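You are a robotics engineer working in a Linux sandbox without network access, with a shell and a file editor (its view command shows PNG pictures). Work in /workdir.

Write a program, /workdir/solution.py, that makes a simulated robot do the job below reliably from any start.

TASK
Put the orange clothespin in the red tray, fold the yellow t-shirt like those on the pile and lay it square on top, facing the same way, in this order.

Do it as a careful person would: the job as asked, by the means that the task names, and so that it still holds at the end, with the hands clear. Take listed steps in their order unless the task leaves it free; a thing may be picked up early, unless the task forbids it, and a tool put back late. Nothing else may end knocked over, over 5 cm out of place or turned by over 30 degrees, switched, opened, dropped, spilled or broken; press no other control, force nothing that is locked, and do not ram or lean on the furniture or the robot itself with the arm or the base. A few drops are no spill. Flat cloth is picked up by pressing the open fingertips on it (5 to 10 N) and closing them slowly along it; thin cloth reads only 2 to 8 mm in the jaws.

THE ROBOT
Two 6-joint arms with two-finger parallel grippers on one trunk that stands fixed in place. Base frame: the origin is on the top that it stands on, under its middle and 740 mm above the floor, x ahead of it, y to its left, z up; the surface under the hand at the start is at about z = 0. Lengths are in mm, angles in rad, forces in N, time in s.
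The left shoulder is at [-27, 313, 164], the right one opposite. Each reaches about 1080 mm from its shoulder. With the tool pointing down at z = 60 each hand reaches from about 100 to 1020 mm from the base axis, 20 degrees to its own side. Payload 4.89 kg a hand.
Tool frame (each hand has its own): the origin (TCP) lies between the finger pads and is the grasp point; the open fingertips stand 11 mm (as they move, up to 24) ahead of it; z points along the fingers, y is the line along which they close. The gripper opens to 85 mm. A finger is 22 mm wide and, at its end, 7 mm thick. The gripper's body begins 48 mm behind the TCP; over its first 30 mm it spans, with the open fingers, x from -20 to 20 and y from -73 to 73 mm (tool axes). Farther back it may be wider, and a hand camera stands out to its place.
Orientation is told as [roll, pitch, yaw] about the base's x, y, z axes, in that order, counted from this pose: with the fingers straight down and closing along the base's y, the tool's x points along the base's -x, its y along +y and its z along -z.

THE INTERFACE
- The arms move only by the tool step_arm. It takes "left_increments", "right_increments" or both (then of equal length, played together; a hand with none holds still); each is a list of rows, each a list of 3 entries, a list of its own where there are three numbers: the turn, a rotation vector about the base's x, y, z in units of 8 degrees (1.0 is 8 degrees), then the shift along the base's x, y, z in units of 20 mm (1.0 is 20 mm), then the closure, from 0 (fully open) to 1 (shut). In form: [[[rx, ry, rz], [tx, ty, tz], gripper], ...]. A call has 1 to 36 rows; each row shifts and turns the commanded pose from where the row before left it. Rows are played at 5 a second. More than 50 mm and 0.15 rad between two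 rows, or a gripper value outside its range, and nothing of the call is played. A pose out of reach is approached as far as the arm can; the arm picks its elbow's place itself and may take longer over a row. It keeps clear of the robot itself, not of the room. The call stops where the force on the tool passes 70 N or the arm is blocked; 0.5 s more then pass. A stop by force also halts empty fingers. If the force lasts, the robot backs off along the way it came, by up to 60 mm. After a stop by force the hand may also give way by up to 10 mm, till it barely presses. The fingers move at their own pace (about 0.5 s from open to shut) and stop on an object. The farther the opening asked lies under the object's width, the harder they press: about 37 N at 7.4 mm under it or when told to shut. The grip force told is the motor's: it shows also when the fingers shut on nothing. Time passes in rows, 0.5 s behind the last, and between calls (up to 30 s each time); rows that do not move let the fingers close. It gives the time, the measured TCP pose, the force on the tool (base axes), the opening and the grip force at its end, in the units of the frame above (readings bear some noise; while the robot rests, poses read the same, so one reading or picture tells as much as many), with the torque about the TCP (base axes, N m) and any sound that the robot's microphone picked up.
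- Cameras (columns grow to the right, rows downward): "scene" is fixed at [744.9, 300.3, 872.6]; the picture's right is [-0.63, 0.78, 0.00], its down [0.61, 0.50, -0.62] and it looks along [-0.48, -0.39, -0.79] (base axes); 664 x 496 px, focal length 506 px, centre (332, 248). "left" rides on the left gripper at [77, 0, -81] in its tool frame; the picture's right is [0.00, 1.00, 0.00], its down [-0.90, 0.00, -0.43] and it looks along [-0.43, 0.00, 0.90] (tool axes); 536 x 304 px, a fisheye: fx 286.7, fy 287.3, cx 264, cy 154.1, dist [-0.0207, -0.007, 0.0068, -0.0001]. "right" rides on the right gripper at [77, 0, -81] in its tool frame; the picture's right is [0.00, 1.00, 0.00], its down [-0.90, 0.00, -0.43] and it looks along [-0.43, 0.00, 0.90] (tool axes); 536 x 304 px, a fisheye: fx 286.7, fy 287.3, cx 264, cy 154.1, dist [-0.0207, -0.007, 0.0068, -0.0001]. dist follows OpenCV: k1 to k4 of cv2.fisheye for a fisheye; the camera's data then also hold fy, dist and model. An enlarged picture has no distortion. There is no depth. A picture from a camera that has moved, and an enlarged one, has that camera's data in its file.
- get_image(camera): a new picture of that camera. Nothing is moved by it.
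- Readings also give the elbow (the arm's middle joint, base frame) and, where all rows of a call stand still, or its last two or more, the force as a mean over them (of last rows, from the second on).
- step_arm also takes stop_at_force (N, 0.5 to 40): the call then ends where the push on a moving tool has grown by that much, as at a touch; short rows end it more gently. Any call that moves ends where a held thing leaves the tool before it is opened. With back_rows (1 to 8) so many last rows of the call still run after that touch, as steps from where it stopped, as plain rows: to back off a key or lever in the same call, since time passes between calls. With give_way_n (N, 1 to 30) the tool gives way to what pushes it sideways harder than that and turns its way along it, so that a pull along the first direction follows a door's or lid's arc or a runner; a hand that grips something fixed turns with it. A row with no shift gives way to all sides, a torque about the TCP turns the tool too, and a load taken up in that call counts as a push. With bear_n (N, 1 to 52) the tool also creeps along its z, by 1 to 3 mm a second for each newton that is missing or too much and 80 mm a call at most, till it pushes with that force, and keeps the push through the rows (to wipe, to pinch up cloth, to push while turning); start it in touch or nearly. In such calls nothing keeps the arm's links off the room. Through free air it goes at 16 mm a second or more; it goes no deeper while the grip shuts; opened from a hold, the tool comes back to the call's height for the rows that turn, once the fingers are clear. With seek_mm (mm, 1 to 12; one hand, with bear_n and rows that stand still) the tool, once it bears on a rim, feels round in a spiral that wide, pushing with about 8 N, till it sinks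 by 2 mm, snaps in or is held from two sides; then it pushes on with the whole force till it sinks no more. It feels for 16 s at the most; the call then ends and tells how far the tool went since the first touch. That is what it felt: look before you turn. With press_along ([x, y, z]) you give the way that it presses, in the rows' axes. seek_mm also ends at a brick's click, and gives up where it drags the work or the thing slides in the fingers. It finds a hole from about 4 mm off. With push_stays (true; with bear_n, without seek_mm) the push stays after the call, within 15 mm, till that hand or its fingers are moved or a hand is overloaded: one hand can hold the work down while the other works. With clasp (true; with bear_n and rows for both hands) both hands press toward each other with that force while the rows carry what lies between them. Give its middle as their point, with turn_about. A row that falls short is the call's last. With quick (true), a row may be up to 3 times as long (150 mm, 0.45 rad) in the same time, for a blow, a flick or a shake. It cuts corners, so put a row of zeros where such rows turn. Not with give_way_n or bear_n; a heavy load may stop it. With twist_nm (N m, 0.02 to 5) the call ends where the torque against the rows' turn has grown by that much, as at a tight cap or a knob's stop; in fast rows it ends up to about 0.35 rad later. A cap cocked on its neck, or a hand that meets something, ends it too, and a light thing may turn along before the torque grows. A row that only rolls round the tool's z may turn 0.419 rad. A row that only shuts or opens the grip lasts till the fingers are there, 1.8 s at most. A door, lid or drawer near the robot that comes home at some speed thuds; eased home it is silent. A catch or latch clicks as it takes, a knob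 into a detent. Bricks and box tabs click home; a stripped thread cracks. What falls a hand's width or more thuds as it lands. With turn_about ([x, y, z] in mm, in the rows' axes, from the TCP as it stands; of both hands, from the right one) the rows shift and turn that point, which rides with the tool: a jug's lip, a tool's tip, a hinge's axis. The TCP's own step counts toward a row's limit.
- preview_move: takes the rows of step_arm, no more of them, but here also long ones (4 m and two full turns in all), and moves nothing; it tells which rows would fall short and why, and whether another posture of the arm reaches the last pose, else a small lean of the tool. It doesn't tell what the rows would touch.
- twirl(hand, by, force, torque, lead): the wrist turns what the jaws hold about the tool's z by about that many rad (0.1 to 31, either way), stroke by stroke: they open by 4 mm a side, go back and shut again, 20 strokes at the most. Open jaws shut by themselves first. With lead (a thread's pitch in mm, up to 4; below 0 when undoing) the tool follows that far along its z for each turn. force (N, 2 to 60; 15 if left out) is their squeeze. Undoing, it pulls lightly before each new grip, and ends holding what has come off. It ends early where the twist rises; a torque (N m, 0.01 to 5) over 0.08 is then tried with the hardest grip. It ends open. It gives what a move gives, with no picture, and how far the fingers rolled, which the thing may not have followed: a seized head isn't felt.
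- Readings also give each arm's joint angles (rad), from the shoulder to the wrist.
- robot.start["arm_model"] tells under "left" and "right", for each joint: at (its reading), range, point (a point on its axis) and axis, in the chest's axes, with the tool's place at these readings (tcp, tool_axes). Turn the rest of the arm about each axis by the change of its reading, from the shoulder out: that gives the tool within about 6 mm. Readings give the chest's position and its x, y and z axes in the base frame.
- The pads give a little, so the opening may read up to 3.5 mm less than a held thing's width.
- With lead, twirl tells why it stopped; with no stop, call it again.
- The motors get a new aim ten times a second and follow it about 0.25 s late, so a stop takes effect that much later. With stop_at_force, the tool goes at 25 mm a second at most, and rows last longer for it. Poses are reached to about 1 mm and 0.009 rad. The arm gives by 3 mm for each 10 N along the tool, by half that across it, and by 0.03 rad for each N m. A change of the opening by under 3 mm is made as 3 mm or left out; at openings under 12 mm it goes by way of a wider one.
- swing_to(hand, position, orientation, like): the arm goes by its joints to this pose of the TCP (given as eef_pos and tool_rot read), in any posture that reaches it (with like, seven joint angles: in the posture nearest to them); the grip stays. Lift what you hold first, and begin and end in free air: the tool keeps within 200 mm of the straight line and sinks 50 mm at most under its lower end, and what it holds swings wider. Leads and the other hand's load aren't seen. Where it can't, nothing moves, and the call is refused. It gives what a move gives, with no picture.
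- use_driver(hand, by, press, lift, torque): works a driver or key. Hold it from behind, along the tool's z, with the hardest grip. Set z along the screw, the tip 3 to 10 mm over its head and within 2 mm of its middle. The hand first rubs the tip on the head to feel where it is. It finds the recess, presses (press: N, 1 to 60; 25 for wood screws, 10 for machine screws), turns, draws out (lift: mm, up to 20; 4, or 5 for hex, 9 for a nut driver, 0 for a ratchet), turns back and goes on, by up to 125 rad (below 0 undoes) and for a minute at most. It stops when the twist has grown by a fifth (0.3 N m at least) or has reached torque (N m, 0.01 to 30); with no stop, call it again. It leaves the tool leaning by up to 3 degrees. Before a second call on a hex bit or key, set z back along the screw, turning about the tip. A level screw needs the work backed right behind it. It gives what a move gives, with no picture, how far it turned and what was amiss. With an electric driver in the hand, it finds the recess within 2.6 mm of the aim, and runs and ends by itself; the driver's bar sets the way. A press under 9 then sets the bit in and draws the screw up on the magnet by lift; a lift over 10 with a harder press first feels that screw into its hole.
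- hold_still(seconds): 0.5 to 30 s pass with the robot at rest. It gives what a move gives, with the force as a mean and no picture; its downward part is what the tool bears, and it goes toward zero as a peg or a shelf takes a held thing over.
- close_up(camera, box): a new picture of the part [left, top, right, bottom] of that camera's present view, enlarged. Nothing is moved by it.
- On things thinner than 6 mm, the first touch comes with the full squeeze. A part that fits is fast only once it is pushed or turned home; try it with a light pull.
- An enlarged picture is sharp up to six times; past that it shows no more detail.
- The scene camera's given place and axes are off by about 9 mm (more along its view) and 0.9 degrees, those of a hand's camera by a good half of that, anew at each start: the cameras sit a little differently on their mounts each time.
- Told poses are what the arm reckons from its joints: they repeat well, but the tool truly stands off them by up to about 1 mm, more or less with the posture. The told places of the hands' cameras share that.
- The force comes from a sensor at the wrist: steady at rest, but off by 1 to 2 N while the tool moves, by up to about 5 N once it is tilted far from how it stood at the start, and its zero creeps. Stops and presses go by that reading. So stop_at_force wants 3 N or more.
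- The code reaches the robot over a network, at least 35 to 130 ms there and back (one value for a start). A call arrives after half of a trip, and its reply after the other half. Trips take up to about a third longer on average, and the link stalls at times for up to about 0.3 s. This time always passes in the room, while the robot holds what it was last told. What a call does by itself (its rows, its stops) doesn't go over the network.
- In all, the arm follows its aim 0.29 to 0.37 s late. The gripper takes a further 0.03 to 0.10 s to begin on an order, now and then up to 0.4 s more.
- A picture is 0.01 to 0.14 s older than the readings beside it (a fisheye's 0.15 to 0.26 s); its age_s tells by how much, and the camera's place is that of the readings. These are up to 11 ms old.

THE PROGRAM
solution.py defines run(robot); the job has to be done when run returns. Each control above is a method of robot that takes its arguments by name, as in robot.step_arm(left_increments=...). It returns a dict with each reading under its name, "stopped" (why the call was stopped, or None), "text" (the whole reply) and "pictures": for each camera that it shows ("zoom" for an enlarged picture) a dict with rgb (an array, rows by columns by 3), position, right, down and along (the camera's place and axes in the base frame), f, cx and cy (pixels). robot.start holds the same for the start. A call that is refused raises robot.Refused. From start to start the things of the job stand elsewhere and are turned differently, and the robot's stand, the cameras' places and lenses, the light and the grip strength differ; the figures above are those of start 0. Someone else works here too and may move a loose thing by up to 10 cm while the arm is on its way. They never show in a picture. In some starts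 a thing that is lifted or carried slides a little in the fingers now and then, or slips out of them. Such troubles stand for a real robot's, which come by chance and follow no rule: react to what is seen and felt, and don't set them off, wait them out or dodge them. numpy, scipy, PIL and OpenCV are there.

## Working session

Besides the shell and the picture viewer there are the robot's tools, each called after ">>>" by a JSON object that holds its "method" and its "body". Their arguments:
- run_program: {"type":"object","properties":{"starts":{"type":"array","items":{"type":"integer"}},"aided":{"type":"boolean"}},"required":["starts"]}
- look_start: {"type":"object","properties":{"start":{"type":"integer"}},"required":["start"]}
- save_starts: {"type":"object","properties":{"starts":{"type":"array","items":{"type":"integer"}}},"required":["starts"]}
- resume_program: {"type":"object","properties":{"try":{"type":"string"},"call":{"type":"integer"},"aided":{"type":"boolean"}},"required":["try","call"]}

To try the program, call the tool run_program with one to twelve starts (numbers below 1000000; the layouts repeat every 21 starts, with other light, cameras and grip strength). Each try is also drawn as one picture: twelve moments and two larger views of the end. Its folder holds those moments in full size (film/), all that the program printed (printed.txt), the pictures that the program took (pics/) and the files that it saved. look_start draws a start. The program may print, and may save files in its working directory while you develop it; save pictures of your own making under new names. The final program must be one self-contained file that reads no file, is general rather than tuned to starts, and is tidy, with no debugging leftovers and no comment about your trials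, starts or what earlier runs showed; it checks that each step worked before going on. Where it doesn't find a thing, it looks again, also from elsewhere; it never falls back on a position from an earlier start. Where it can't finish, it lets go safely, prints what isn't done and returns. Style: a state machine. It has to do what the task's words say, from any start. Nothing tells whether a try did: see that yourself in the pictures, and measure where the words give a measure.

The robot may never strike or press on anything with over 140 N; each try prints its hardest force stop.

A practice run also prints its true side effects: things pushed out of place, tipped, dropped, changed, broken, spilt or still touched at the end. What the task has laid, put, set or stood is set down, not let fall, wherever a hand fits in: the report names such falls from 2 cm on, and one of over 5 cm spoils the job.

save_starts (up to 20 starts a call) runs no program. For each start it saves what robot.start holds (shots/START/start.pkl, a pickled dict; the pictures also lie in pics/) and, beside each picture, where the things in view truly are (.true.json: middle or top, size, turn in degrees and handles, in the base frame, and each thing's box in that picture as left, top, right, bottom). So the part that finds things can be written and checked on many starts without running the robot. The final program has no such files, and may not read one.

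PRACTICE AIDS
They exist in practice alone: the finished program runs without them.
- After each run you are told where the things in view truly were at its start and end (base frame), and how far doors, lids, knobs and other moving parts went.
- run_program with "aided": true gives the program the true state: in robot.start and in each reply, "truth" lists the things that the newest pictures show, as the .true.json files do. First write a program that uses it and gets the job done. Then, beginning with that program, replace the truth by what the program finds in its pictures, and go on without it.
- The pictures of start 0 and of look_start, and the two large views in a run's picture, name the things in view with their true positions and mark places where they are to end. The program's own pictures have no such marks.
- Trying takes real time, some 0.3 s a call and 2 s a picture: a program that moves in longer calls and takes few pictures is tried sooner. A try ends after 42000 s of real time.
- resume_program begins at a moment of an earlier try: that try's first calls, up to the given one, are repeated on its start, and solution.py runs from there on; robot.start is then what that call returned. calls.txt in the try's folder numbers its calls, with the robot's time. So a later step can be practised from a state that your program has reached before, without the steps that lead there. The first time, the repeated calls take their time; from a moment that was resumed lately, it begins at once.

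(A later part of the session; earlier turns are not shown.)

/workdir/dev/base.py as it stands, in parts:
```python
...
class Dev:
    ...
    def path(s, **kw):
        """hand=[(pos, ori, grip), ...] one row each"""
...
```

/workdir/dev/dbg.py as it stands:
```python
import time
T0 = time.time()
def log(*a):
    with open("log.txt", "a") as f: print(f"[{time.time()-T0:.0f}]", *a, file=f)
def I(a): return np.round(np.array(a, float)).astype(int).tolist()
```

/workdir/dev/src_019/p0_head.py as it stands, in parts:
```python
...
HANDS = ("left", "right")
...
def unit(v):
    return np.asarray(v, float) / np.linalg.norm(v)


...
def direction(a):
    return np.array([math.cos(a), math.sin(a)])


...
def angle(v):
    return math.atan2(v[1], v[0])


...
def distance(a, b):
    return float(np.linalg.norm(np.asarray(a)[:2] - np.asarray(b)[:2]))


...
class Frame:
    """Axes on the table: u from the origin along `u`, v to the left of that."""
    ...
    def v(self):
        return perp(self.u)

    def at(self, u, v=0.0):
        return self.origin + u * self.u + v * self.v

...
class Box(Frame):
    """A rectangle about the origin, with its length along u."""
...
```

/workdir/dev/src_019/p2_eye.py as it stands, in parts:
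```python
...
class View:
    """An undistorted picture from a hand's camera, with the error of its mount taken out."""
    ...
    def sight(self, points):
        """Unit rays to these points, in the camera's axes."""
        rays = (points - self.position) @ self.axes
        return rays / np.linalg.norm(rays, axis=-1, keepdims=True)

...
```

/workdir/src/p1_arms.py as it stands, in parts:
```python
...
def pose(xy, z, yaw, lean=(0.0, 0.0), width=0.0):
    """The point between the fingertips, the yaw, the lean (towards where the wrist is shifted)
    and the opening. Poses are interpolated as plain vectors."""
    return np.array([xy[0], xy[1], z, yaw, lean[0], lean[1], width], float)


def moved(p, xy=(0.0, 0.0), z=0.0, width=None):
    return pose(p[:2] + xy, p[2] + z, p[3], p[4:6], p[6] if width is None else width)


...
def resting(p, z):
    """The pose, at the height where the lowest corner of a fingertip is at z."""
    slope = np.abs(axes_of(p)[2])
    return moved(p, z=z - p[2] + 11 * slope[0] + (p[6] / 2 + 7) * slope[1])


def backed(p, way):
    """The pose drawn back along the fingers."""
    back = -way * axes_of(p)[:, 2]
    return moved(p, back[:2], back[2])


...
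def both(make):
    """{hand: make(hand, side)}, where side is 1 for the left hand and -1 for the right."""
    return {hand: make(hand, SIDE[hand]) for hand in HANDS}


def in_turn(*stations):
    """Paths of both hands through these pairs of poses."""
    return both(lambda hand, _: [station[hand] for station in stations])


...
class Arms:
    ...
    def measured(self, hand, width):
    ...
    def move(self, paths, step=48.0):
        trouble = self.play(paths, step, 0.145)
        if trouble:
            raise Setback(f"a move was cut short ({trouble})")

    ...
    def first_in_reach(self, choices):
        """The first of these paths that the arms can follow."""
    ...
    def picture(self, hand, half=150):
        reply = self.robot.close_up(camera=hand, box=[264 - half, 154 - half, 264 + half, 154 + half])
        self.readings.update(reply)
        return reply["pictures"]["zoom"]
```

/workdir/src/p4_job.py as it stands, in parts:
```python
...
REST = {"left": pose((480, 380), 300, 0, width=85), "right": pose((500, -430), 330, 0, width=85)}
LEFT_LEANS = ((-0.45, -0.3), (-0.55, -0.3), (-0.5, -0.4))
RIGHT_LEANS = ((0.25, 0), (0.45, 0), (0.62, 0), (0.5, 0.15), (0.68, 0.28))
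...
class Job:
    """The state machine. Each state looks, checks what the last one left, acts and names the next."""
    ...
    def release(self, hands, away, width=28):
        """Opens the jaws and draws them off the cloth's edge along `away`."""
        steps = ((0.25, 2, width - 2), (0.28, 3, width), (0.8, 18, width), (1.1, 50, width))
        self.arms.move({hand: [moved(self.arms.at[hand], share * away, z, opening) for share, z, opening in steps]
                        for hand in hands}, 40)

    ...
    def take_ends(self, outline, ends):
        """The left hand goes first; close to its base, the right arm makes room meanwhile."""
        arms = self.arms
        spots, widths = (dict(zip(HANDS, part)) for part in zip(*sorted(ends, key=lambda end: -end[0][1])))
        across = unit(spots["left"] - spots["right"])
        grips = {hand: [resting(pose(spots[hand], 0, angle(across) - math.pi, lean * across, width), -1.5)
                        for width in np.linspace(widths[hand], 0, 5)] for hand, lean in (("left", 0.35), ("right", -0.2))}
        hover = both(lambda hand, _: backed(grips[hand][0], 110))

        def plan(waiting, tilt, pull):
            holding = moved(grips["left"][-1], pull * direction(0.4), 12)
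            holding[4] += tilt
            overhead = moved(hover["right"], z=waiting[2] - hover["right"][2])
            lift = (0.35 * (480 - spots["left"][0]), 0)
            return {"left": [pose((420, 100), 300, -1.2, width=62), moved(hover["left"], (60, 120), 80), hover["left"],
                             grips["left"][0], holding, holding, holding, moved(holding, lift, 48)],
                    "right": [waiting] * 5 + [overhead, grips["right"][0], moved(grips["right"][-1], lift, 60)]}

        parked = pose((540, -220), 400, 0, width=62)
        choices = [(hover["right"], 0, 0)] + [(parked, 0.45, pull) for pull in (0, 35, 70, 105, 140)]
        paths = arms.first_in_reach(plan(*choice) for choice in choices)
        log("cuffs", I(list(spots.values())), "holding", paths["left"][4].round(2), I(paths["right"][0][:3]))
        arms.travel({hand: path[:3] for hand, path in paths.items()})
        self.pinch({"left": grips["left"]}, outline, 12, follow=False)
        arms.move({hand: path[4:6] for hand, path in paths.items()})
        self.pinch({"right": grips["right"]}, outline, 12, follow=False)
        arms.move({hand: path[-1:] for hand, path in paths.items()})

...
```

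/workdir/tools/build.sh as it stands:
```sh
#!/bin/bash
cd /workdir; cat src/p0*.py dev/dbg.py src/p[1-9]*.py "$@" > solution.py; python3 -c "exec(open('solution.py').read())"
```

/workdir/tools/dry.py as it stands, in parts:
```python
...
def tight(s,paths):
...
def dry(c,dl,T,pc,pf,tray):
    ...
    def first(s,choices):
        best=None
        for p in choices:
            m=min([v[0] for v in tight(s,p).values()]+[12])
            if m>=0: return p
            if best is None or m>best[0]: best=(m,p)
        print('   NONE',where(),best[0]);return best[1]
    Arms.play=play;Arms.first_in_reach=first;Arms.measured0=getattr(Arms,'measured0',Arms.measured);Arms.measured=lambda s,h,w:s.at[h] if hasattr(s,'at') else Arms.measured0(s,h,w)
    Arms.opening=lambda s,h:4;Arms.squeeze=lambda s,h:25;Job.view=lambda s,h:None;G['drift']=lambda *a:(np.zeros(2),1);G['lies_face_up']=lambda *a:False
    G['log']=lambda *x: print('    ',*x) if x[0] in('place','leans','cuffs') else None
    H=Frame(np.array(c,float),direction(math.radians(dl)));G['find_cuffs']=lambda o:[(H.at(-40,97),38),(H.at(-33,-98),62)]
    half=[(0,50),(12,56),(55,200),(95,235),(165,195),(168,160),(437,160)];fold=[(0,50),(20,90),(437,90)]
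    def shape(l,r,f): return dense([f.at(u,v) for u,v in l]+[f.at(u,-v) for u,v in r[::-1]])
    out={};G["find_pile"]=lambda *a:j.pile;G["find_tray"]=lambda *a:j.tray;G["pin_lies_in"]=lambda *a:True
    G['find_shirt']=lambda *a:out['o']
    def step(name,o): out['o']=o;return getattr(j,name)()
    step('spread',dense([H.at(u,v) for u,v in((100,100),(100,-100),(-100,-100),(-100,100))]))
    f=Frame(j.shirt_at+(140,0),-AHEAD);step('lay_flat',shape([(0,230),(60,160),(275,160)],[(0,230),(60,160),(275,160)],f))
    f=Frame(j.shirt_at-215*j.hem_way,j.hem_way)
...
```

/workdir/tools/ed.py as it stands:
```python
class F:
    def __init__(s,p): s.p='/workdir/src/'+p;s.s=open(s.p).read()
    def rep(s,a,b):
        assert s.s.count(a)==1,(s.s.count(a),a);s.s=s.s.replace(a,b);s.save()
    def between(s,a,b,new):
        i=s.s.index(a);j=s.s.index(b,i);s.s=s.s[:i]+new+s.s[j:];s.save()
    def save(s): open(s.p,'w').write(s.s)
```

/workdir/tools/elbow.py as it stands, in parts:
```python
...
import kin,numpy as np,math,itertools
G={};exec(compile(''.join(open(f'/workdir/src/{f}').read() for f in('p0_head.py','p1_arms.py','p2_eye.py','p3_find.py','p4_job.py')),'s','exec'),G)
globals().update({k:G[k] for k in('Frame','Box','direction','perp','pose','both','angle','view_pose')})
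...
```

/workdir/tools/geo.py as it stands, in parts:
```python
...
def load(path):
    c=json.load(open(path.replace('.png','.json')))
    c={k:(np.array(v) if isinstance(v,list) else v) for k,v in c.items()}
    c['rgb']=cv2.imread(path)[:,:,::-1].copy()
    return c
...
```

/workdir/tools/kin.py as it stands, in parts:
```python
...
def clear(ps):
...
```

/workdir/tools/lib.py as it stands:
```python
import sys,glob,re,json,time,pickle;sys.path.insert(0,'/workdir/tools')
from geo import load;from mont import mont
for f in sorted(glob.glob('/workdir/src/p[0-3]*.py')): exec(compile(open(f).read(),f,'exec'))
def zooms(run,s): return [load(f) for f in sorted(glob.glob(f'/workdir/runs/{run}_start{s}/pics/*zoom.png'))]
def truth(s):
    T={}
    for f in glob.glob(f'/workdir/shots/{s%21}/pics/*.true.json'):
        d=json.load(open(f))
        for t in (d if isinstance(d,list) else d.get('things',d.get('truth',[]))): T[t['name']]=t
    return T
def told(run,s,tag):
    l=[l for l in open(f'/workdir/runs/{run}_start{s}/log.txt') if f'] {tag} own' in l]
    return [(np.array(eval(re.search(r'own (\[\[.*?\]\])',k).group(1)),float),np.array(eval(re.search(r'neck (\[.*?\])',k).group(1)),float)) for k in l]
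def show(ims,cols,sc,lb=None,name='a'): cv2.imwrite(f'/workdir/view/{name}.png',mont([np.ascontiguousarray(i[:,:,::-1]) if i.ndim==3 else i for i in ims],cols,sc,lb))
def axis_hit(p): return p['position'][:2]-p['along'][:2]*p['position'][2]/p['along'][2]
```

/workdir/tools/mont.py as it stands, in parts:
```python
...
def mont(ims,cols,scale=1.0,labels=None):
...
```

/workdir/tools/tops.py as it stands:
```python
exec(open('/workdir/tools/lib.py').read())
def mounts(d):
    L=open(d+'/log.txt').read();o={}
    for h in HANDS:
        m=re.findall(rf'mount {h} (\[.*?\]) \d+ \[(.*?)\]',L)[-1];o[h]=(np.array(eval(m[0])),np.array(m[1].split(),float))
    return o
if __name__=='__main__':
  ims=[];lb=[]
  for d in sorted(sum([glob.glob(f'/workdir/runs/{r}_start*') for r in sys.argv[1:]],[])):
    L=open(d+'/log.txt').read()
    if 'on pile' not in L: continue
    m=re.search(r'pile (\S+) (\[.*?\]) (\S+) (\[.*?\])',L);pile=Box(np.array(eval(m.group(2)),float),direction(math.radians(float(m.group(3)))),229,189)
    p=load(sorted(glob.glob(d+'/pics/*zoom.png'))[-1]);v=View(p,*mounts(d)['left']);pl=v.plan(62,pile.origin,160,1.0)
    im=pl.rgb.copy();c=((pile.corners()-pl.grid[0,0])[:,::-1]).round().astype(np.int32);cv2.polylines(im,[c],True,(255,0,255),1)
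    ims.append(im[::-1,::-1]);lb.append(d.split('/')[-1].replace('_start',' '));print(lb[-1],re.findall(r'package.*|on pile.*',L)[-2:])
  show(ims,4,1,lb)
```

```bash
cd /workdir; cat runs/024_start111/log.txt | cut -c1-330
```

```text
[68] [(array([ 205.73721721, -344.79726469]), 38), (array([ 293.36474984, -519.18480095]), 62)]
[68] (0.35, 0, (540, -220, 400)) 25 left hand would fall short: row 21, 22 (row 21: the arm would meet the other arm; short by 5.0 mm and 0.0 rad; no clear posture reaches the last pose from here)
[69] (0.35, 0, (540, -100, 500)) 27 left hand would fall short: row 24, 27 (row 24: the arm would meet the other arm; short by 9.0 mm and 0.0 rad; no clear posture reaches the last pose from here)
[69] (0.35, 0, (650, -150, 300)) 27 left hand would fall short: row 23, 24 (row 23: the arm would meet the other arm; short by 7.0 mm and 0.0 rad; no clear posture reaches the last pose from here)
[70] (0.35, -0.35, (540, -220, 400)) 25 left hand would fall short: row 22 (row 22: the arm would meet the other arm; short by 5.0 mm and 0.0 rad; no clear posture reaches the last pose from here)
[70] (0.35, -0.35, (540, -100, 500)) 27 OK
[70] (0.35, -0.35, (650, -150, 300)) 27 OK
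[70] (0.35, 0.35, (540, -220, 400)) 26 left hand would fall short: row 22, 23 (row 22: the arm would meet the other arm; short by 21.0 mm and 0.0 rad; no clear posture reaches the last pose from here)
[71] (0.35, 0.35, (540, -100, 500)) 28 left hand would fall short: row 24, 25 (row 24: the arm would meet the other arm; short by 37.0 mm and 0.0 rad; no clear posture reaches the last pose from here)
[71] (0.35, 0.35, (650, -150, 300)) 28 left hand would fall short: row 22, 23, 24, 25 (row 22: the arm would meet the other arm; short by 30.0 mm and 0.0 rad; no clear posture reaches the last pose from here)
[72] (0.5, 0, (540, -220, 400)) 25 left hand would fall short: row 21, 22 (row 21: the arm would meet the other arm; short by 16.0 mm and 0.0 rad; no clear posture reaches the last pose from here)
[72] (0.5, 0, (540, -100, 500)) 27 left hand would fall short: row 24 (row 24: the arm would meet the other arm; short by 15.0 mm and 0.0 rad; no clear posture reaches the last pose from here)
[72] (0.5, 0, (650, -150, 300)) 27 left hand would fall short: row 23, 24 (row 23: the arm would meet the other arm; short by 15.0 mm and 0.0 rad; no clear posture reaches the last pose from here)
[73] (0.5, -0.35, (540, -220, 400)) 25 left hand would fall short: row 22 (row 22: the arm would meet the other arm; short by 6.0 mm and 0.0 rad; no clear posture reaches the last pose from here)
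[73] (0.5, -0.35, (540, -100, 500)) 27 OK
[73] (0.5, -0.35, (650, -150, 300)) 27 OK
[74] (0.5, 0.35, (540, -220, 400)) 26 left hand would fall short: row 21, 22, 23 (row 21: the arm would meet the other arm; short by 17.0 mm and 0.0 rad; no clear posture reaches the last pose from here)
[74] (0.5, 0.35, (540, -100, 500)) 28 left hand would fall short: row 24, 25 (row 24: the arm would meet the other arm; short by 28.0 mm and 0.0 rad; no clear posture reaches the last pose from here)
[74] (0.5, 0.35, (650, -150, 300)) 28 left hand would fall short: row 23, 24, 25 (row 23: the arm would meet the other arm; short by 22.0 mm and 0.0 rad; no clear posture reaches the last pose from here)
[75] (0.2, 0, (540, -220, 400)) 26 left hand would fall short: row 26 (row 26: the arm would meet the robot's body; short by 23.0 mm and 0.0 rad; no clear posture reaches the last pose from here; it does with the tool turned by [0.175, 0.489, -0.07] rad about the base axes)
[75] (0.2, 0, (540, -100, 500)) 28 left hand would fall short: row 28 (row 28: the arm would meet the robot's body; short by 24.0 mm and 0.0 rad; no clear posture reaches the last pose from here; it does with the tool turned by [0.175, 0.489, -0.07] rad about the base axes)
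[75] (0.2, 0, (650, -150, 300)) 28 left hand would fall short: row 22, 23, 24, 25 (row 22: the arm would meet the other arm; short by 39.0 mm and 0.0 rad; no clear posture reaches the last pose from here; it does with the tool turned by [0.175, 0.489, -0.07] rad about the base axes)
[76] (0.2, -0.35, (540, -220, 400)) 25 left hand would fall short: row 25 (row 25: the arm would meet the robot's body; short by 17.0 mm and 0.0 rad; no clear posture reaches the last pose from here; it does with the tool turned by [0.332, 0.401, -0.07] rad about the base axes)
[76] (0.2, -0.35, (540, -100, 500)) 27 left hand would fall short: row 27 (row 27: the arm would meet the robot's body; short by 17.0 mm and 0.0 rad; no clear posture reaches the last pose from here; it does with the tool turned by [0.332, 0.401, -0.07] rad about the base axes)
[76] (0.2, -0.35, (650, -150, 300)) 27 left hand would fall short: row 24 (row 24: the arm would meet the other arm; short by 34.0 mm and 0.0 rad; no clear posture reaches the last pose from here; it does with the tool turned by [0.332, 0.401, -0.07] rad about the base axes)
[77] (0.2, 0.35, (540, -220, 400)) 26 left hand would fall short: row 23, 24, 25, 26 (row 23: the arm would meet the other arm; short by 30.0 mm and 0.0 rad; no clear posture reaches the last pose from here)
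[77] (0.2, 0.35, (540, -100, 500)) 28 left hand would fall short: row 24, 25 (row 24: the arm would meet the other arm; short by 33.0 mm and 0.0 rad; no clear posture reaches the last pose from here)
[78] (0.2, 0.35, (650, -150, 300)) 28 left hand would fall short: row 21, 22, 23, 24, 25 (row 21: the arm would meet the other arm; short by 35.0 mm and 0.052 rad; no clear posture reaches the last pose from here)
```

```bash
cd /workdir; cat > /tmp/k1.py <<'E'
import sys;sys.path.insert(0,'/workdir/tools')
import kin
exec(open('/workdir/tools/lib.py').read())
L=np.array([205.7,-344.8]);R=np.array([293.4,-519.2]);ac=unit(L-R)
def c(l,r):
    o,K=kin.clear({'left':l,'right':r}); return o.get('IK') or (o['arms'],o['lD'],o['rhd'])
for lean in (0.3,0.35,0.42):
  g=resting(pose(L,0,angle(ac)-math.pi,lean*ac,38),-1.5)
  for pk in ((540,-220,400),(560,-160,420),(540,-100,500)):
    P=pose(pk[:2],pk[2],0,width=62)
    print(lean,pk,[c(x,P) for x in (g,backed(g,42),backed(g,110),moved(backed(g,100),(35,0)),moved(backed(g,100),(95,120),80))])
g=resting(pose(L,0,angle(ac)-math.pi,0.35*ac,0),-1.5); gr=resting(pose(R,0,angle(ac)-math.pi,-0.2*ac,62),-1.5)
for pull in (0,35,70,105,140):
  for tilt in (0.45,0.65):
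    h=moved(g,pull*direction(0.4),12);h[4]+=tilt
    print(pull,tilt,[c(h,x) for x in (P,moved(backed(gr,110),z=290),backed(gr,110),gr)])
E
python3 /tmp/k1.py
```

```text
0.3 (540, -220, 400) [((29, 'w2', 'upper'), 598, 8), ((26, 'w2', 'upper'), 592, 8), ((19, 'w3', 'upper'), 588, 8), ((53, 'w2', 'upper'), 594, 8), ((149, 'kn', 'upper'), 526, 8)]
0.3 (560, -160, 420) [((32, 'w2', 'upper'), 598, 14), ((21, 'w3', 'upper'), 592, 14), ((7, 'w3', 'upper'), 588, 14), ((42, 'w3', 'upper'), 594, 14), ((140, 'w3', 'upper'), 526, 14)]
0.3 (540, -100, 500) [((32, 'w3', 'upper'), 598, 20), ((17, 'w3', 'upper'), 592, 20), ((-6, 'w3', 'upper'), 588, 20), ((30, 'w3', 'upper'), 594, 20), ((114, 'w3', 'upper'), 526, 20)]
0.35 (540, -220, 400) [((27, 'w2', 'upper'), 587, 8), ((23, 'w3', 'upper'), 578, 8), ((19, 'w3', 'upper'), 570, 8), ((51, 'w3', 'upper'), 576, 8), ((149, 'kn', 'upper'), 507, 8)]
0.35 (560, -160, 420) [((28, 'w3', 'upper'), 587, 14), ((19, 'w3', 'upper'), 578, 14), ((8, 'w3', 'upper'), 570, 14), ((40, 'w3', 'upper'), 576, 14), ((145, 'w3', 'upper'), 507, 14)]
0.35 (540, -100, 500) [((28, 'w3', 'upper'), 587, 20), ((14, 'w3', 'upper'), 578, 20), ((-5, 'w3', 'upper'), 570, 20), ((28, 'w3', 'upper'), 576, 20), ((121, 'w3', 'upper'), 507, 20)]
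0.42 (540, -220, 400) [((24, 'w3', 'upper'), 572, 8), ((22, 'w2', 'upper'), 560, 8), ((19, 'kn', 'link'), 546, 8), ((52, 'w2', 'upper'), 552, 8), ((150, 'kn', 'upper'), 481, 8)]
0.42 (560, -160, 420) [((26, 'w3', 'upper'), 572, 14), ((19, 'w3', 'upper'), 560, 14), ((15, 'w2', 'upper'), 546, 14), ((42, 'w3', 'upper'), 552, 14), ((151, 'kn', 'upper'), 481, 14)]
0.42 (540, -100, 500) [((26, 'w3', 'upper'), 572, 20), ((14, 'w3', 'upper'), 560, 20), ((2, 'w3', 'upper'), 546, 20), ((30, 'w3', 'upper'), 552, 20), ((132, 'w3', 'upper'), 481, 20)]
0 0.45 [((85, 'fing', 'base'), 612, 20), ((-23, 'w3', 'link'), 612, -57), ((-23, 'w3', 'link'), 612, -57), ((-23, 'w3', 'link'), 612, -57)]
0 0.65 [((88, 'fing', 'base'), 629, 20), ((-1, 'w3', 'link'), 629, -57), ((-1, 'w3', 'link'), 629, -57), ((-1, 'w3', 'link'), 629, -57)]
35 0.45 [((120, 'fing', 'base'), 610, 20), ((9, 'w3', 'link'), 610, -57), ((9, 'w3', 'link'), 610, -57), ((9, 'w3', 'link'), 610, -57)]
35 0.65 [((123, 'fing', 'base'), 629, 20), ((29, 'w3', 'link'), 629, -57), ((29, 'w3', 'link'), 629, -57), ((29, 'w3', 'link'), 629, -57)]
70 0.45 [((155, 'fing', 'base'), 610, 20), ((42, 'w3', 'link'), 610, -57), ((42, 'w3', 'link'), 610, -57), ((42, 'w3', 'link'), 610, -57)]
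70 0.65 [((157, 'fing', 'base'), 632, 20), ((60, 'kn', 'link'), 632, -57), ((60, 'kn', 'link'), 632, -57), ((60, 'kn', 'link'), 632, -57)]
105 0.45 [((190, 'fing', 'base'), 611, 20), ((75, 'w3', 'link'), 611, -57), ((75, 'w3', 'link'), 611, -57), ((75, 'w3', 'link'), 611, -57)]
105 0.65 [((192, 'fing', 'base'), 635, 20), ((91, 'kn', 'link'), 635, -57), ((91, 'kn', 'link'), 635, -57), ((91, 'kn', 'link'), 635, -57)]
140 0.45 [((207, 'fore', 'fing'), 614, 20), ((108, 'kn', 'link'), 614, -57), ((108, 'kn', 'link'), 614, -57), ((108, 'kn', 'link'), 614, -57)]
140 0.65 [((195, 'fore', 'fing'), 641, 20), ((123, 'kn', 'link'), 641, -57), ((123, 'kn', 'link'), 641, -57), ((123, 'kn', 'link'), 641, -57)]
```

```bash
cd /workdir; cat >> /tmp/k1.py <<'E'
print()
g=resting(pose(L,0,angle(ac)-math.pi,0.35*ac,38),-1.5);res=[]
for x in range(300,700,50):
  for y in range(-450,-100,40):
    for z in (300,380,460,540):
      for ln in ((0,0),(-0.5,0)):
        P=pose((x,y),z,0,ln,width=62);r=[c(q,P) for q in (g,backed(g,42),backed(g,110))]
        if any(isinstance(k,list) for k in r): continue
        res.append((min(k[0][0] for k in r),x,y,z,ln,r[0],r[2][0]))
for r in sorted(res,key=lambda r:-r[0])[:25]: print(r)
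E
python3 /tmp/k1.py | tail -25
```

```text
(50, 300, -210, 460, (-0.5, 0), ((50, 'kn', 'base'), 587, 27), (52, 'kn', 'link'))
(50, 300, -210, 540, (-0.5, 0), ((50, 'kn', 'base'), 587, 27), (52, 'kn', 'link'))
(50, 300, -170, 460, (-0.5, 0), ((50, 'kn', 'base'), 587, 36), (61, 'kn', 'link'))
(50, 300, -170, 540, (-0.5, 0), ((50, 'kn', 'base'), 587, 36), (61, 'kn', 'link'))
(50, 300, -130, 460, (0, 0), ((50, 'kn', 'base'), 587, 30), (55, 'kn', 'link'))
(50, 300, -130, 460, (-0.5, 0), ((50, 'kn', 'base'), 587, 43), (63, 'kn', 'base'))
(50, 300, -130, 540, (0, 0), ((50, 'kn', 'base'), 587, 30), (55, 'kn', 'link'))
(50, 300, -130, 540, (-0.5, 0), ((50, 'kn', 'base'), 587, 43), (63, 'kn', 'base'))
(50, 350, -170, 380, (-0.5, 0), ((50, 'kn', 'base'), 587, 30), (55, 'kn', 'link'))
(50, 350, -170, 460, (-0.5, 0), ((50, 'kn', 'base'), 587, 30), (55, 'kn', 'link'))
(50, 350, -170, 540, (-0.5, 0), ((50, 'kn', 'base'), 587, 30), (55, 'kn', 'link'))
(50, 350, -130, 380, (0, 0), ((50, 'kn', 'base'), 587, 26), (51, 'kn', 'link'))
(50, 350, -130, 460, (0, 0), ((50, 'kn', 'base'), 587, 26), (51, 'kn', 'link'))
(50, 350, -130, 460, (-0.5, 0), ((50, 'kn', 'base'), 587, 37), (61, 'kn', 'link'))
(50, 350, -130, 540, (0, 0), ((50, 'kn', 'base'), 587, 26), (51, 'kn', 'link'))
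(50, 350, -130, 540, (-0.5, 0), ((50, 'kn', 'base'), 587, 37), (61, 'kn', 'link'))
(50, 400, -170, 380, (-0.5, 0), ((50, 'kn', 'base'), 587, 25), (50, 'kn', 'link'))
(50, 400, -170, 460, (-0.5, 0), ((50, 'kn', 'base'), 587, 25), (50, 'kn', 'link'))
(50, 400, -170, 540, (-0.5, 0), ((50, 'kn', 'base'), 587, 25), (50, 'kn', 'link'))
(50, 400, -130, 380, (-0.5, 0), ((50, 'kn', 'base'), 587, 32), (56, 'w1', 'cam'))
(50, 400, -130, 460, (-0.5, 0), ((50, 'kn', 'base'), 587, 32), (57, 'kn', 'link'))
(50, 400, -130, 540, (-0.5, 0), ((50, 'kn', 'base'), 587, 32), (57, 'kn', 'link'))
(50, 450, -130, 380, (-0.5, 0), ((50, 'kn', 'base'), 587, 28), (53, 'kn', 'link'))
(50, 450, -130, 460, (-0.5, 0), ((50, 'kn', 'base'), 587, 28), (53, 'kn', 'link'))
(50, 450, -130, 540, (-0.5, 0), ((50, 'kn', 'base'), 587, 28), (53, 'kn', 'link'))
```

```bash
cd /workdir; cat > /tmp/e5.py <<'E'
exec(open('/workdir/tools/ed.py').read())
f=F('p4_job.py')
f.rep('parked = pose((540, -220), 400, 0, width=62)','parked = pose((490, -160), 470, 0, (-0.5, 0), 62)')
f=F('../tools/dry.py')
f.rep("m=min([v[0] for v in tight(s,p).values()]+[12])\n            if m>=0: return p","m=min([v[0]-(22 if k=='arms' else 0) for k,v in tight(s,p).items()]+[12])\n            if m>=0: return p")
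f.rep("(H.at(-40,97),38)","(H.at(-42,97),38)")
E
python3 /tmp/e5.py; tools/build.sh;  TH=45 python3 tools/dry.py 20 4 6 2>&1 | grep -E "^[0-9]|take_ends|cuffs|spread|NONE|leans|carry:11[12]" | cut -c1-260
```

```text
20
   NONE ['take_ends:937', 'spread:950', 'step:52'] -36
     cuffs [[350, -443], [492, -577]] holding [ 3.5041e+02 -4.4340e+02  1.4270e+01 -7.6000e-01  2.0000e-01  2.4000e-01
   ['take_ends:939', 'spread:950', 'step:52'] {'arms': (-14, 'w3', 'cam', 1)}
   ['take_ends:943', 'spread:950', 'step:52'] {'lD': (24, 0)}
   ['carry:1110', 'step:52'] {'arms': (36, 'w2', 'w2', 2), 'rj6': (35, 2)}
     leans [array([-0.45, -0.3 ]), array([ 0.25, -0.  ])]
   ['carry:1119', 'step:52'] {'lself': (7, 'cam', 'link', 2)}
   ['release:749', 'carry:1121', 'step:52'] {'lself': (10, 'cam', 'link', 0)}
4
     cuffs [[270, -352], [326, -539]] holding [ 2.6978e+02 -3.5204e+02  1.4270e+01 -1.2800e+00  3.5000e-01  3.4000e-01
   ['take_ends:941', 'spread:950', 'step:52'] {'arms': (38, 'w3', 'link', 1)}
   ['pinch:720', 'take_ends:942', 'spread:950', 'step:52'] {'arms': (38, 'w3', 'link', 0)}
   ['pinch:729', 'take_ends:942', 'spread:950', 'step:52'] {'arms': (39, 'w3', 'link', 0)}
   ['carry:1110', 'step:52'] {'arms': (31, 'w2', 'w2', 2), 'rj6': (33, 2)}
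     leans [array([-0.45, -0.3 ]), array([ 0.62, -0.  ])]
   ['carry:1119', 'step:52'] {'rpole': (20, 'cam', 2)}
   ['release:749', 'carry:1121', 'step:52'] {'rpole': (11, 'cam', 3)}
6
     cuffs [[206, -343], [294, -518]] holding [ 2.7065e+02 -3.1621e+02  1.4270e+01 -1.1100e+00  2.9000e-01  3.1000e-01
   ['take_ends:941', 'spread:950', 'step:52'] {'arms': (43, 'w3', 'link', 1)}
   ['pinch:720', 'take_ends:942', 'spread:950', 'step:52'] {'arms': (43, 'w3', 'link', 0)}
   ['pinch:729', 'take_ends:942', 'spread:950', 'step:52'] {'arms': (43, 'w3', 'link', 0)}
   ['carry:1110', 'step:52'] {'rj6': (39, 2), 'arms': (42, 'w2', 'w2', 2)}
     leans [array([-0.45, -0.3 ]), array([0.68, 0.28])]
   ['carry:1119', 'step:52'] {'arms': (27, 'w1', 'w2', 2)}
   ['release:749', 'carry:1121', 'step:52'] {'arms': (25, 'w1', 'w2', 2), 'rpole': (31, 'cam', 3)}
```

```bash
cd /workdir; cat > /tmp/e5.py <<'E'
exec(open('/workdir/tools/ed.py').read())
f=F('p4_job.py')
f.between('        parked = pose((490','        paths = arms.first_in_reach(plan','''        choices = [(hover["right"], 0, 0)] + [(parked, 0.45, pull) for parked in PARKED for pull in (0, 35, 70, 105)]
''')
f.rep('LEFT_LEANS =','PARKED = (pose((490, -160), 470, 0, (-0.5, 0), 62), pose((540, -220), 400, 0, width=62))\nLEFT_LEANS =')
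E
python3 /tmp/e5.py; rm -f view/a.png; cat > /tmp/v4.py <<'E'
exec(open('/workdir/tools/lib.py').read())
from tops import mounts
ims=[];lb=[]
for s in sys.argv[2:]:
    d=f'runs/{sys.argv[1]}_start{s}';L=open(d+'/log.txt').read();M=mounts(d)['right']
    m=re.findall(r'flat (\[.*?\]) (\S+)',L)[-1];fr=Frame(np.array(eval(m[0]),float),direction(math.radians(float(m[1]))))
    fs=sorted(glob.glob(d+'/pics/*zoom.png'));J=[json.load(open(f.replace('.png','.json'))) for f in fs]
    def cut(f,u0,u1,z):
        v=View(load(f),*M);U,V=np.meshgrid(np.arange(u0,u1,1.),np.arange(-130,130,1.),indexing='ij')
        P=fr.origin+U[...,None]*fr.u+V[...,None]*fr.v;r=v.sight(np.dstack([P,np.full(U.shape,z)]));px=(v.centre+v.focal*r[...,:2]/r[...,2:]).astype(np.float32)
        return cv2.remap(v.picture['rgb'],px,None,cv2.INTER_CUBIC)
    a=[f for f,j in zip(fs,J) if abs(j['position'][2]-520)<4 and j['position'][1]<50 and j['position'][0]>250][-1];b=[f for f,j in zip(fs,J) if abs(j['position'][2]-420)<4 and j['position'][1]<0][-1]
    ims.append(np.vstack([cut(a,-20,470,6),cut(b,-20,270,14)]));lb.append(s)
show(ims,6,1,lb)
E
python3 /tmp/v4.py 022 100 103 107 110 101 104
```

```text
(no output)
```

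View /workdir/view/a.png

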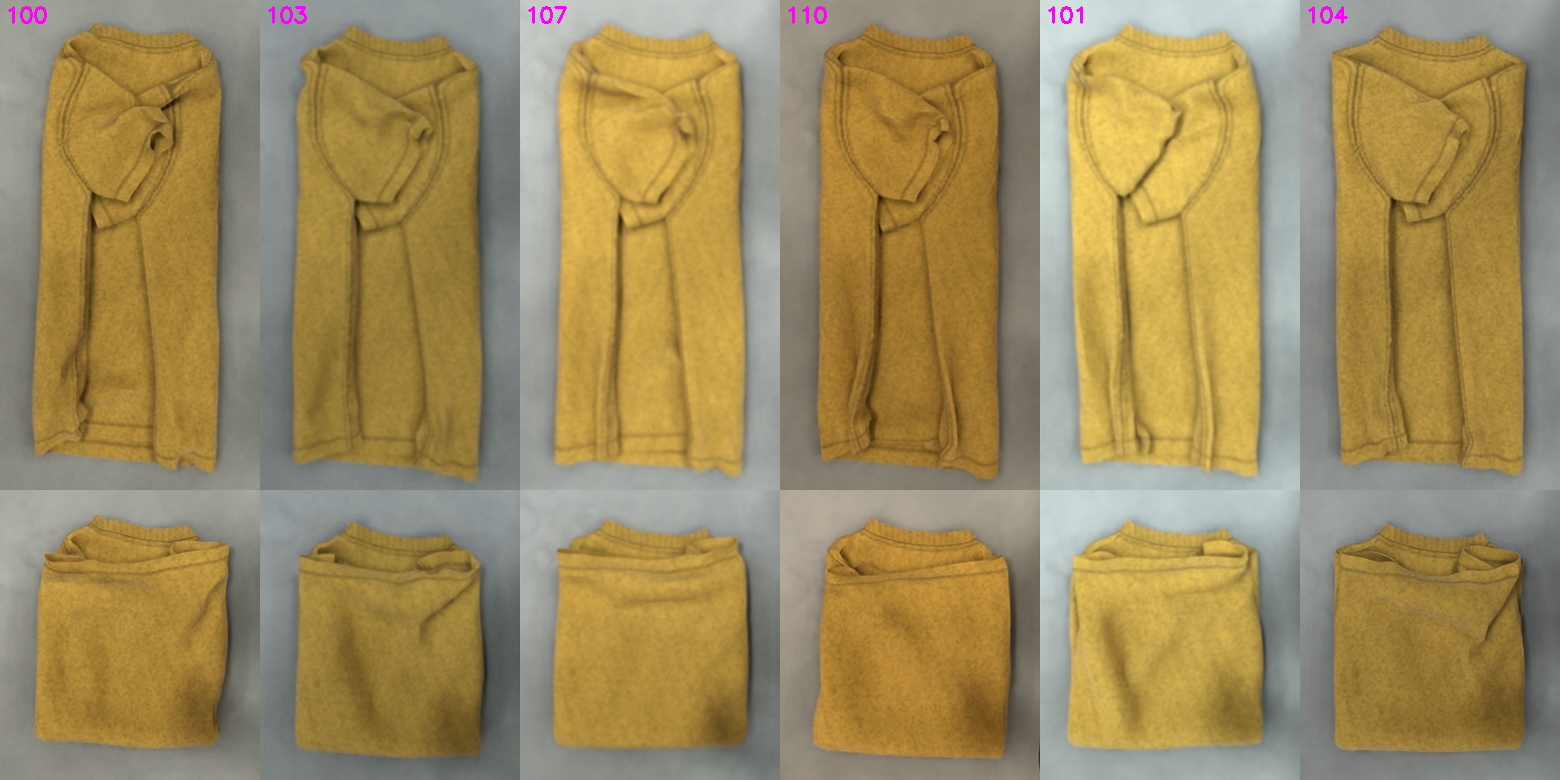

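```bash
cd /workdir; tail -22 runs/022_start110/calls.txt; grep -E "edge|mount|flat|package" runs/022_start110/log.txt; cat runs/022_start110/pics/000_scene.json; python3 - <<'E'
import json
print(json.dumps(json.load(open('/workdir/shots/5/pics/000_scene.true.json')))[:1500])
E
```

```text
106 174.7 s step_arm
107 174.8 s close_up
108 176.7 s step_arm
109 179.8 s step_arm
110 181.3 s step_arm
111 181.4 s close_up
112 183.9 s step_arm
113 184.0 s close_up
114 184.1 s close_up
115 187.4 s step_arm
116 189.8 s step_arm
117 189.9 s preview_move
118 193.2 s step_arm
119 196.4 s step_arm
120 197.9 s step_arm
121 200.0 s step_arm
122 201.7 s step_arm
123 201.7 s close_up
124 204.8 s step_arm
125 207.2 s step_arm
126 207.3 s close_up
127 208.3 s step_arm
[33] mount left [-1.4138, 4.374, 13.8903, 0.0026, -0.0096, -0.0065] 391 [0.02 0.09]
[37] mount right [6.545, -0.8801, -4.9822, 0.0071, 0.0122, -0.0017] 870 [0.05 0.1 ]
[51] edge 788.1990816585006 pile 41.0 [102, 203] 1.6 [216, 178]
[1697] flat [343, -297] 55 435
[2140] package [233, 188]
{"position": [1017.9, -546.2, 665.6], "right": [0.4608, 0.8875, 0.0], "down": [0.5104, -0.265, -0.8181], "along": [-0.7261, 0.377, -0.5751], "f": 622.7, "cx": 332.0, "cy": 248.0, "age_s": 0.096}{"time_s": 0.0, "things": [{"name": "orange clothespin", "centre": [294.0, 262.0, 19.0], "size": [16.0, 72.0, 16.0], "yaw": -108.0, "tilt": 0, "foot_top_z": [11.0, 27.0], "box": [497, 354, 525, 384]}, {"name": "red tray inside", "top": [288.0, 155.0, 15.0], "size": [90.0, 80.0], "yaw": -90.0}, {"name": "yellow t-shirt", "centre": [513.0, -473.0, 28.0], "corners": [[493.0, -583.0, 11.0], [627.0, -526.0, 7.0], [522.0, -373.0, 38.0], [425.0, -391.0, 13.0]], "top_z": 73.0, "own_corners": [[451.0, -452.0, 2.0], [475.0, -540.0, 2.0], [505.0, -569.0, 1.0], [473.0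, -388.0, 1.0]], "lies_open": 0.21, "neck": [612.0, -498.0, 2.0], "box": [82, 256, 199, 331]}, {"name": "red tray", "centre": [288.0, 155.0, 26.0], "size": [100.0, 90.0, 30.0], "yaw": -90.0, "tilt": 0, "foot_top_z": [11.0, 41.0], "box": [426, 313, 490, 369]}]}
```

```bash
cd /workdir; cat > dev/carry_base.py <<'E'


SCENE = {}
def shot(robot, P, half=230, tag=""):
    c = SCENE
    if not c: c.update(robot.get_image(camera="scene")["pictures"]["scene"])
    d = np.array(P, float) - c["position"]; z = d @ c["along"]
    u, v, r = c["cx"] + c["f"] * (d @ c["right"]) / z, c["cy"] + c["f"] * (d @ c["down"]) / z, half * c["f"] / z
    u, v = np.clip(u, r, 663 - r), np.clip(v, r, 495 - r)
    rep = robot.close_up(camera="scene", box=[int(u - r), int(v - r), int(u + r), int(v + r)])
    for t in rep.get("truth", []):
        if "yellow" in t["name"]: log(tag, {k: t[k] for k in ("own_corners", "corners", "top_z", "neck", "lies_open")})

def setup(robot, pile_xy, pile_deg):
    job = Job(robot); arms = job.arms
    arms.at = both(lambda h, _: arms.measured(h, 0))
    job.pile = Box(np.array(pile_xy, float), direction(math.radians(pile_deg)), 217, 179); job.pile_level = 42
    return job, arms
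E
cat > dev/r11.py <<'E'

def run(robot):
    job, arms = setup(robot, (102, 203), 1.6); pile, top = job.pile, 42
    half = distance(*arms.at.values()) / 2
    def holding(frame, u, z, leans=((0, 0), (0, 0)), v=0.0):
        return both(lambda hand, side: pose(frame.at(u, v + side * half), z, angle(frame.u) - side * math.pi / 2, np.array(leans[side < 0]) @ [frame.u, frame.v]))
    mid = lambda: np.mean([p[:3] for p in arms.at.values()], axis=0)
    shot(robot, mid() - (0, 0, 110), 170, "lifted")
    rear = 38 - 233 / 2
    leans = ((-0.45, -0.3), (0.25, 0))
    for u, v, z in ((280, -11, 238), (224, -11, 223), (209, -11, 203), (179, -9, 178), (149, -8, 153), (104, -6, 115), (59, -4, 78), (0, -1, 34)):
        arms.move(in_turn(holding(pile, rear + u, top + z, leans, v)), 25)
        shot(robot, [*pile.at(50), 130], 170, (u, z))
    job.release(HANDS, -24 * pile.u, 32)
    shot(robot, [*pile.at(50), 130], 170, "end")
E
tools/build.sh dev/carry_base.py dev/r11.py
```

```text
(no output)
```

>>> {"method": "resume_program", "body": {"try": "022_start110", "call": 116, "aided": true}}

```text
start 110: the program ran to its end; ended at 205 s after 20 calls; force stops 0; side effects: none; picture: runs/025_start110/film.png
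truly, at the start (base frame, mm): orange clothespin middle [294.0, 262.0, 19.0], turned -108.0 degrees; red tray inside top [288.0, 155.0, 15.0], turned -90.0 degrees; yellow t-shirt middle [513.0, -473.0, 28.0], its own corners (two of the hem, then the upper outer ends) [[451.0, -452.0, 2.0], [475.0, -540.0, 2.0], [505.0, -569.0, 1.0], [473.0, -388.0, 1.0]], the middle of its top edge [612.0, -498.0, 2.0], 21% lying open; red tray middle [288.0, 155.0, 26.0], turned -90.0 degrees
truly, at the end (base frame, mm): orange clothespin middle [289.0, 155.0, 23.0], turned -140.0 degrees; red tray inside top [288.0, 155.0, 15.0], turned -90.0 degrees; yellow t-shirt middle [90.0, 202.0, 65.0], its own corners (two of the hem, then the upper outer ends) [[165.0, 290.0, 56.0], [120.0, 81.0, 34.0], [135.0, 218.0, 58.0], [153.0, 173.0, 63.0]], the middle of its top edge [218.0, 213.0, 54.0], 33% lying open; folded blue t-shirt middle [105.0, 202.0, 42.0], turned -89.0 degrees; folded green t-shirt middle [103.0, 205.0, 21.0], turned -91.0 degrees; laundry board middle [160.0, 205.0, 6.0], turned -90.0 degrees; red tray middle [288.0, 155.0, 26.0], turned -90.0 degrees
```

```bash
cd /workdir; d=$(ls -d runs/025*); cut -c1-330 $d/log.txt; rm -f view/a.png; python3 - <<'E'
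import glob,cv2,sys
sys.path.insert(0,'/workdir/tools');from mont import mont
fs=sorted(glob.glob('/workdir/runs/025*/pics/*zoom.png'))[-10:]
cv2.imwrite('/workdir/view/a.png',mont([cv2.resize(cv2.imread(f),(380,380)) for f in fs],4,1,[f[-12:] for f in fs]))
E
```

```text
[1820] lifted {'own_corners': [[321.0, -213.0, 122.0], [447.0, -286.0, 128.0], [355.0, -218.0, 155.0], [427.0, -254.0, 181.0]], 'corners': [[416.0, -319.0, 138.0], [466.0, -266.0, 192.0], [319.0, -161.0, 297.0], [277.0, -202.0, 127.0]], 'top_z': 312.0, 'neck': [386.0, -209.0, 73.0], 'lies_open': 0.1}
[1989] (280, 238) {'own_corners': [[286.0, 282.0, 119.0], [297.0, 102.0, 131.0], [294.0, 221.0, 148.0], [304.0, 177.0, 146.0]], 'corners': [[310.0, 101.0, 290.0], [320.0, 310.0, 105.0], [262.0, 311.0, 126.0], [251.0, 113.0, 137.0]], 'top_z': 309.0, 'neck': [323.0, 218.0, 77.0], 'lies_open': 0.11}
[2032] (224, 223) {'own_corners': [[233.0, 283.0, 104.0], [242.0, 100.0, 116.0], [239.0, 219.0, 133.0], [248.0, 175.0, 132.0]], 'corners': [[268.0, 112.0, 144.0], [270.0, 309.0, 91.0], [212.0, 311.0, 110.0], [202.0, 105.0, 129.0]], 'top_z': 294.0, 'neck': [270.0, 217.0, 63.0], 'lies_open': 0.11}
[2069] (209, 203) {'own_corners': [[216.0, 282.0, 85.0], [228.0, 100.0, 95.0], [222.0, 219.0, 112.0], [231.0, 175.0, 112.0]], 'corners': [[254.0, 112.0, 124.0], [252.0, 309.0, 71.0], [194.0, 311.0, 91.0], [188.0, 105.0, 108.0]], 'top_z': 274.0, 'neck': [257.0, 216.0, 44.0], 'lies_open': 0.11}
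[2111] (179, 178) {'own_corners': [[198.0, 282.0, 59.0], [205.0, 101.0, 70.0], [195.0, 218.0, 86.0], [208.0, 176.0, 87.0]], 'corners': [[244.0, 113.0, 43.0], [241.0, 300.0, 42.0], [171.0, 310.0, 64.0], [165.0, 106.0, 82.0]], 'top_z': 249.0, 'neck': [258.0, 214.0, 39.0], 'lies_open': 0.13}
[2154] (149, 153) {'own_corners': [[195.0, 282.0, 54.0], [171.0, 101.0, 45.0], [165.0, 218.0, 60.0], [191.0, 176.0, 66.0]], 'corners': [[251.0, 121.0, 41.0], [231.0, 296.0, 22.0], [166.0, 313.0, 107.0], [132.0, 105.0, 60.0]], 'top_z': 224.0, 'neck': [258.0, 213.0, 38.0], 'lies_open': 0.17}
[2211] (104, 115) {'own_corners': [[195.0, 282.0, 54.0], [151.0, 98.0, 29.0], [164.0, 218.0, 56.0], [191.0, 177.0, 65.0]], 'corners': [[251.0, 119.0, 42.0], [237.0, 284.0, 16.0], [118.0, 308.0, 93.0], [105.0, 105.0, 108.0]], 'top_z': 186.0, 'neck': [258.0, 212.0, 39.0], 'lies_open': 0.22}
[2273] (59, 78) {'own_corners': [[191.0, 285.0, 54.0], [141.0, 100.0, 24.0], [164.0, 217.0, 56.0], [188.0, 175.0, 67.0]], 'corners': [[66.0, 102.0, 82.0], [251.0, 123.0, 42.0], [228.0, 304.0, 31.0], [69.0, 290.0, 103.0]], 'top_z': 149.0, 'neck': [258.0, 212.0, 41.0], 'lies_open': 0.28}
[2328] (0, 34) {'own_corners': [[164.0, 290.0, 56.0], [120.0, 80.0, 37.0], [135.0, 218.0, 58.0], [152.0, 173.0, 63.0]], 'corners': [[20.0, 106.0, 66.0], [197.0, 107.0, 65.0], [193.0, 310.0, 58.0], [9.0, 288.0, 96.0]], 'top_z': 105.0, 'neck': [217.0, 214.0, 54.0], 'lies_open': 0.3}
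[2378] end {'own_corners': [[165.0, 290.0, 56.0], [120.0, 81.0, 34.0], [135.0, 218.0, 58.0], [153.0, 173.0, 63.0]], 'corners': [[0.0, 111.0, 83.0], [198.0, 107.0, 64.0], [193.0, 310.0, 57.0], [-4.0, 285.0, 84.0]], 'top_z': 98.0, 'neck': [218.0, 213.0, 54.0], 'lies_open': 0.33}
```

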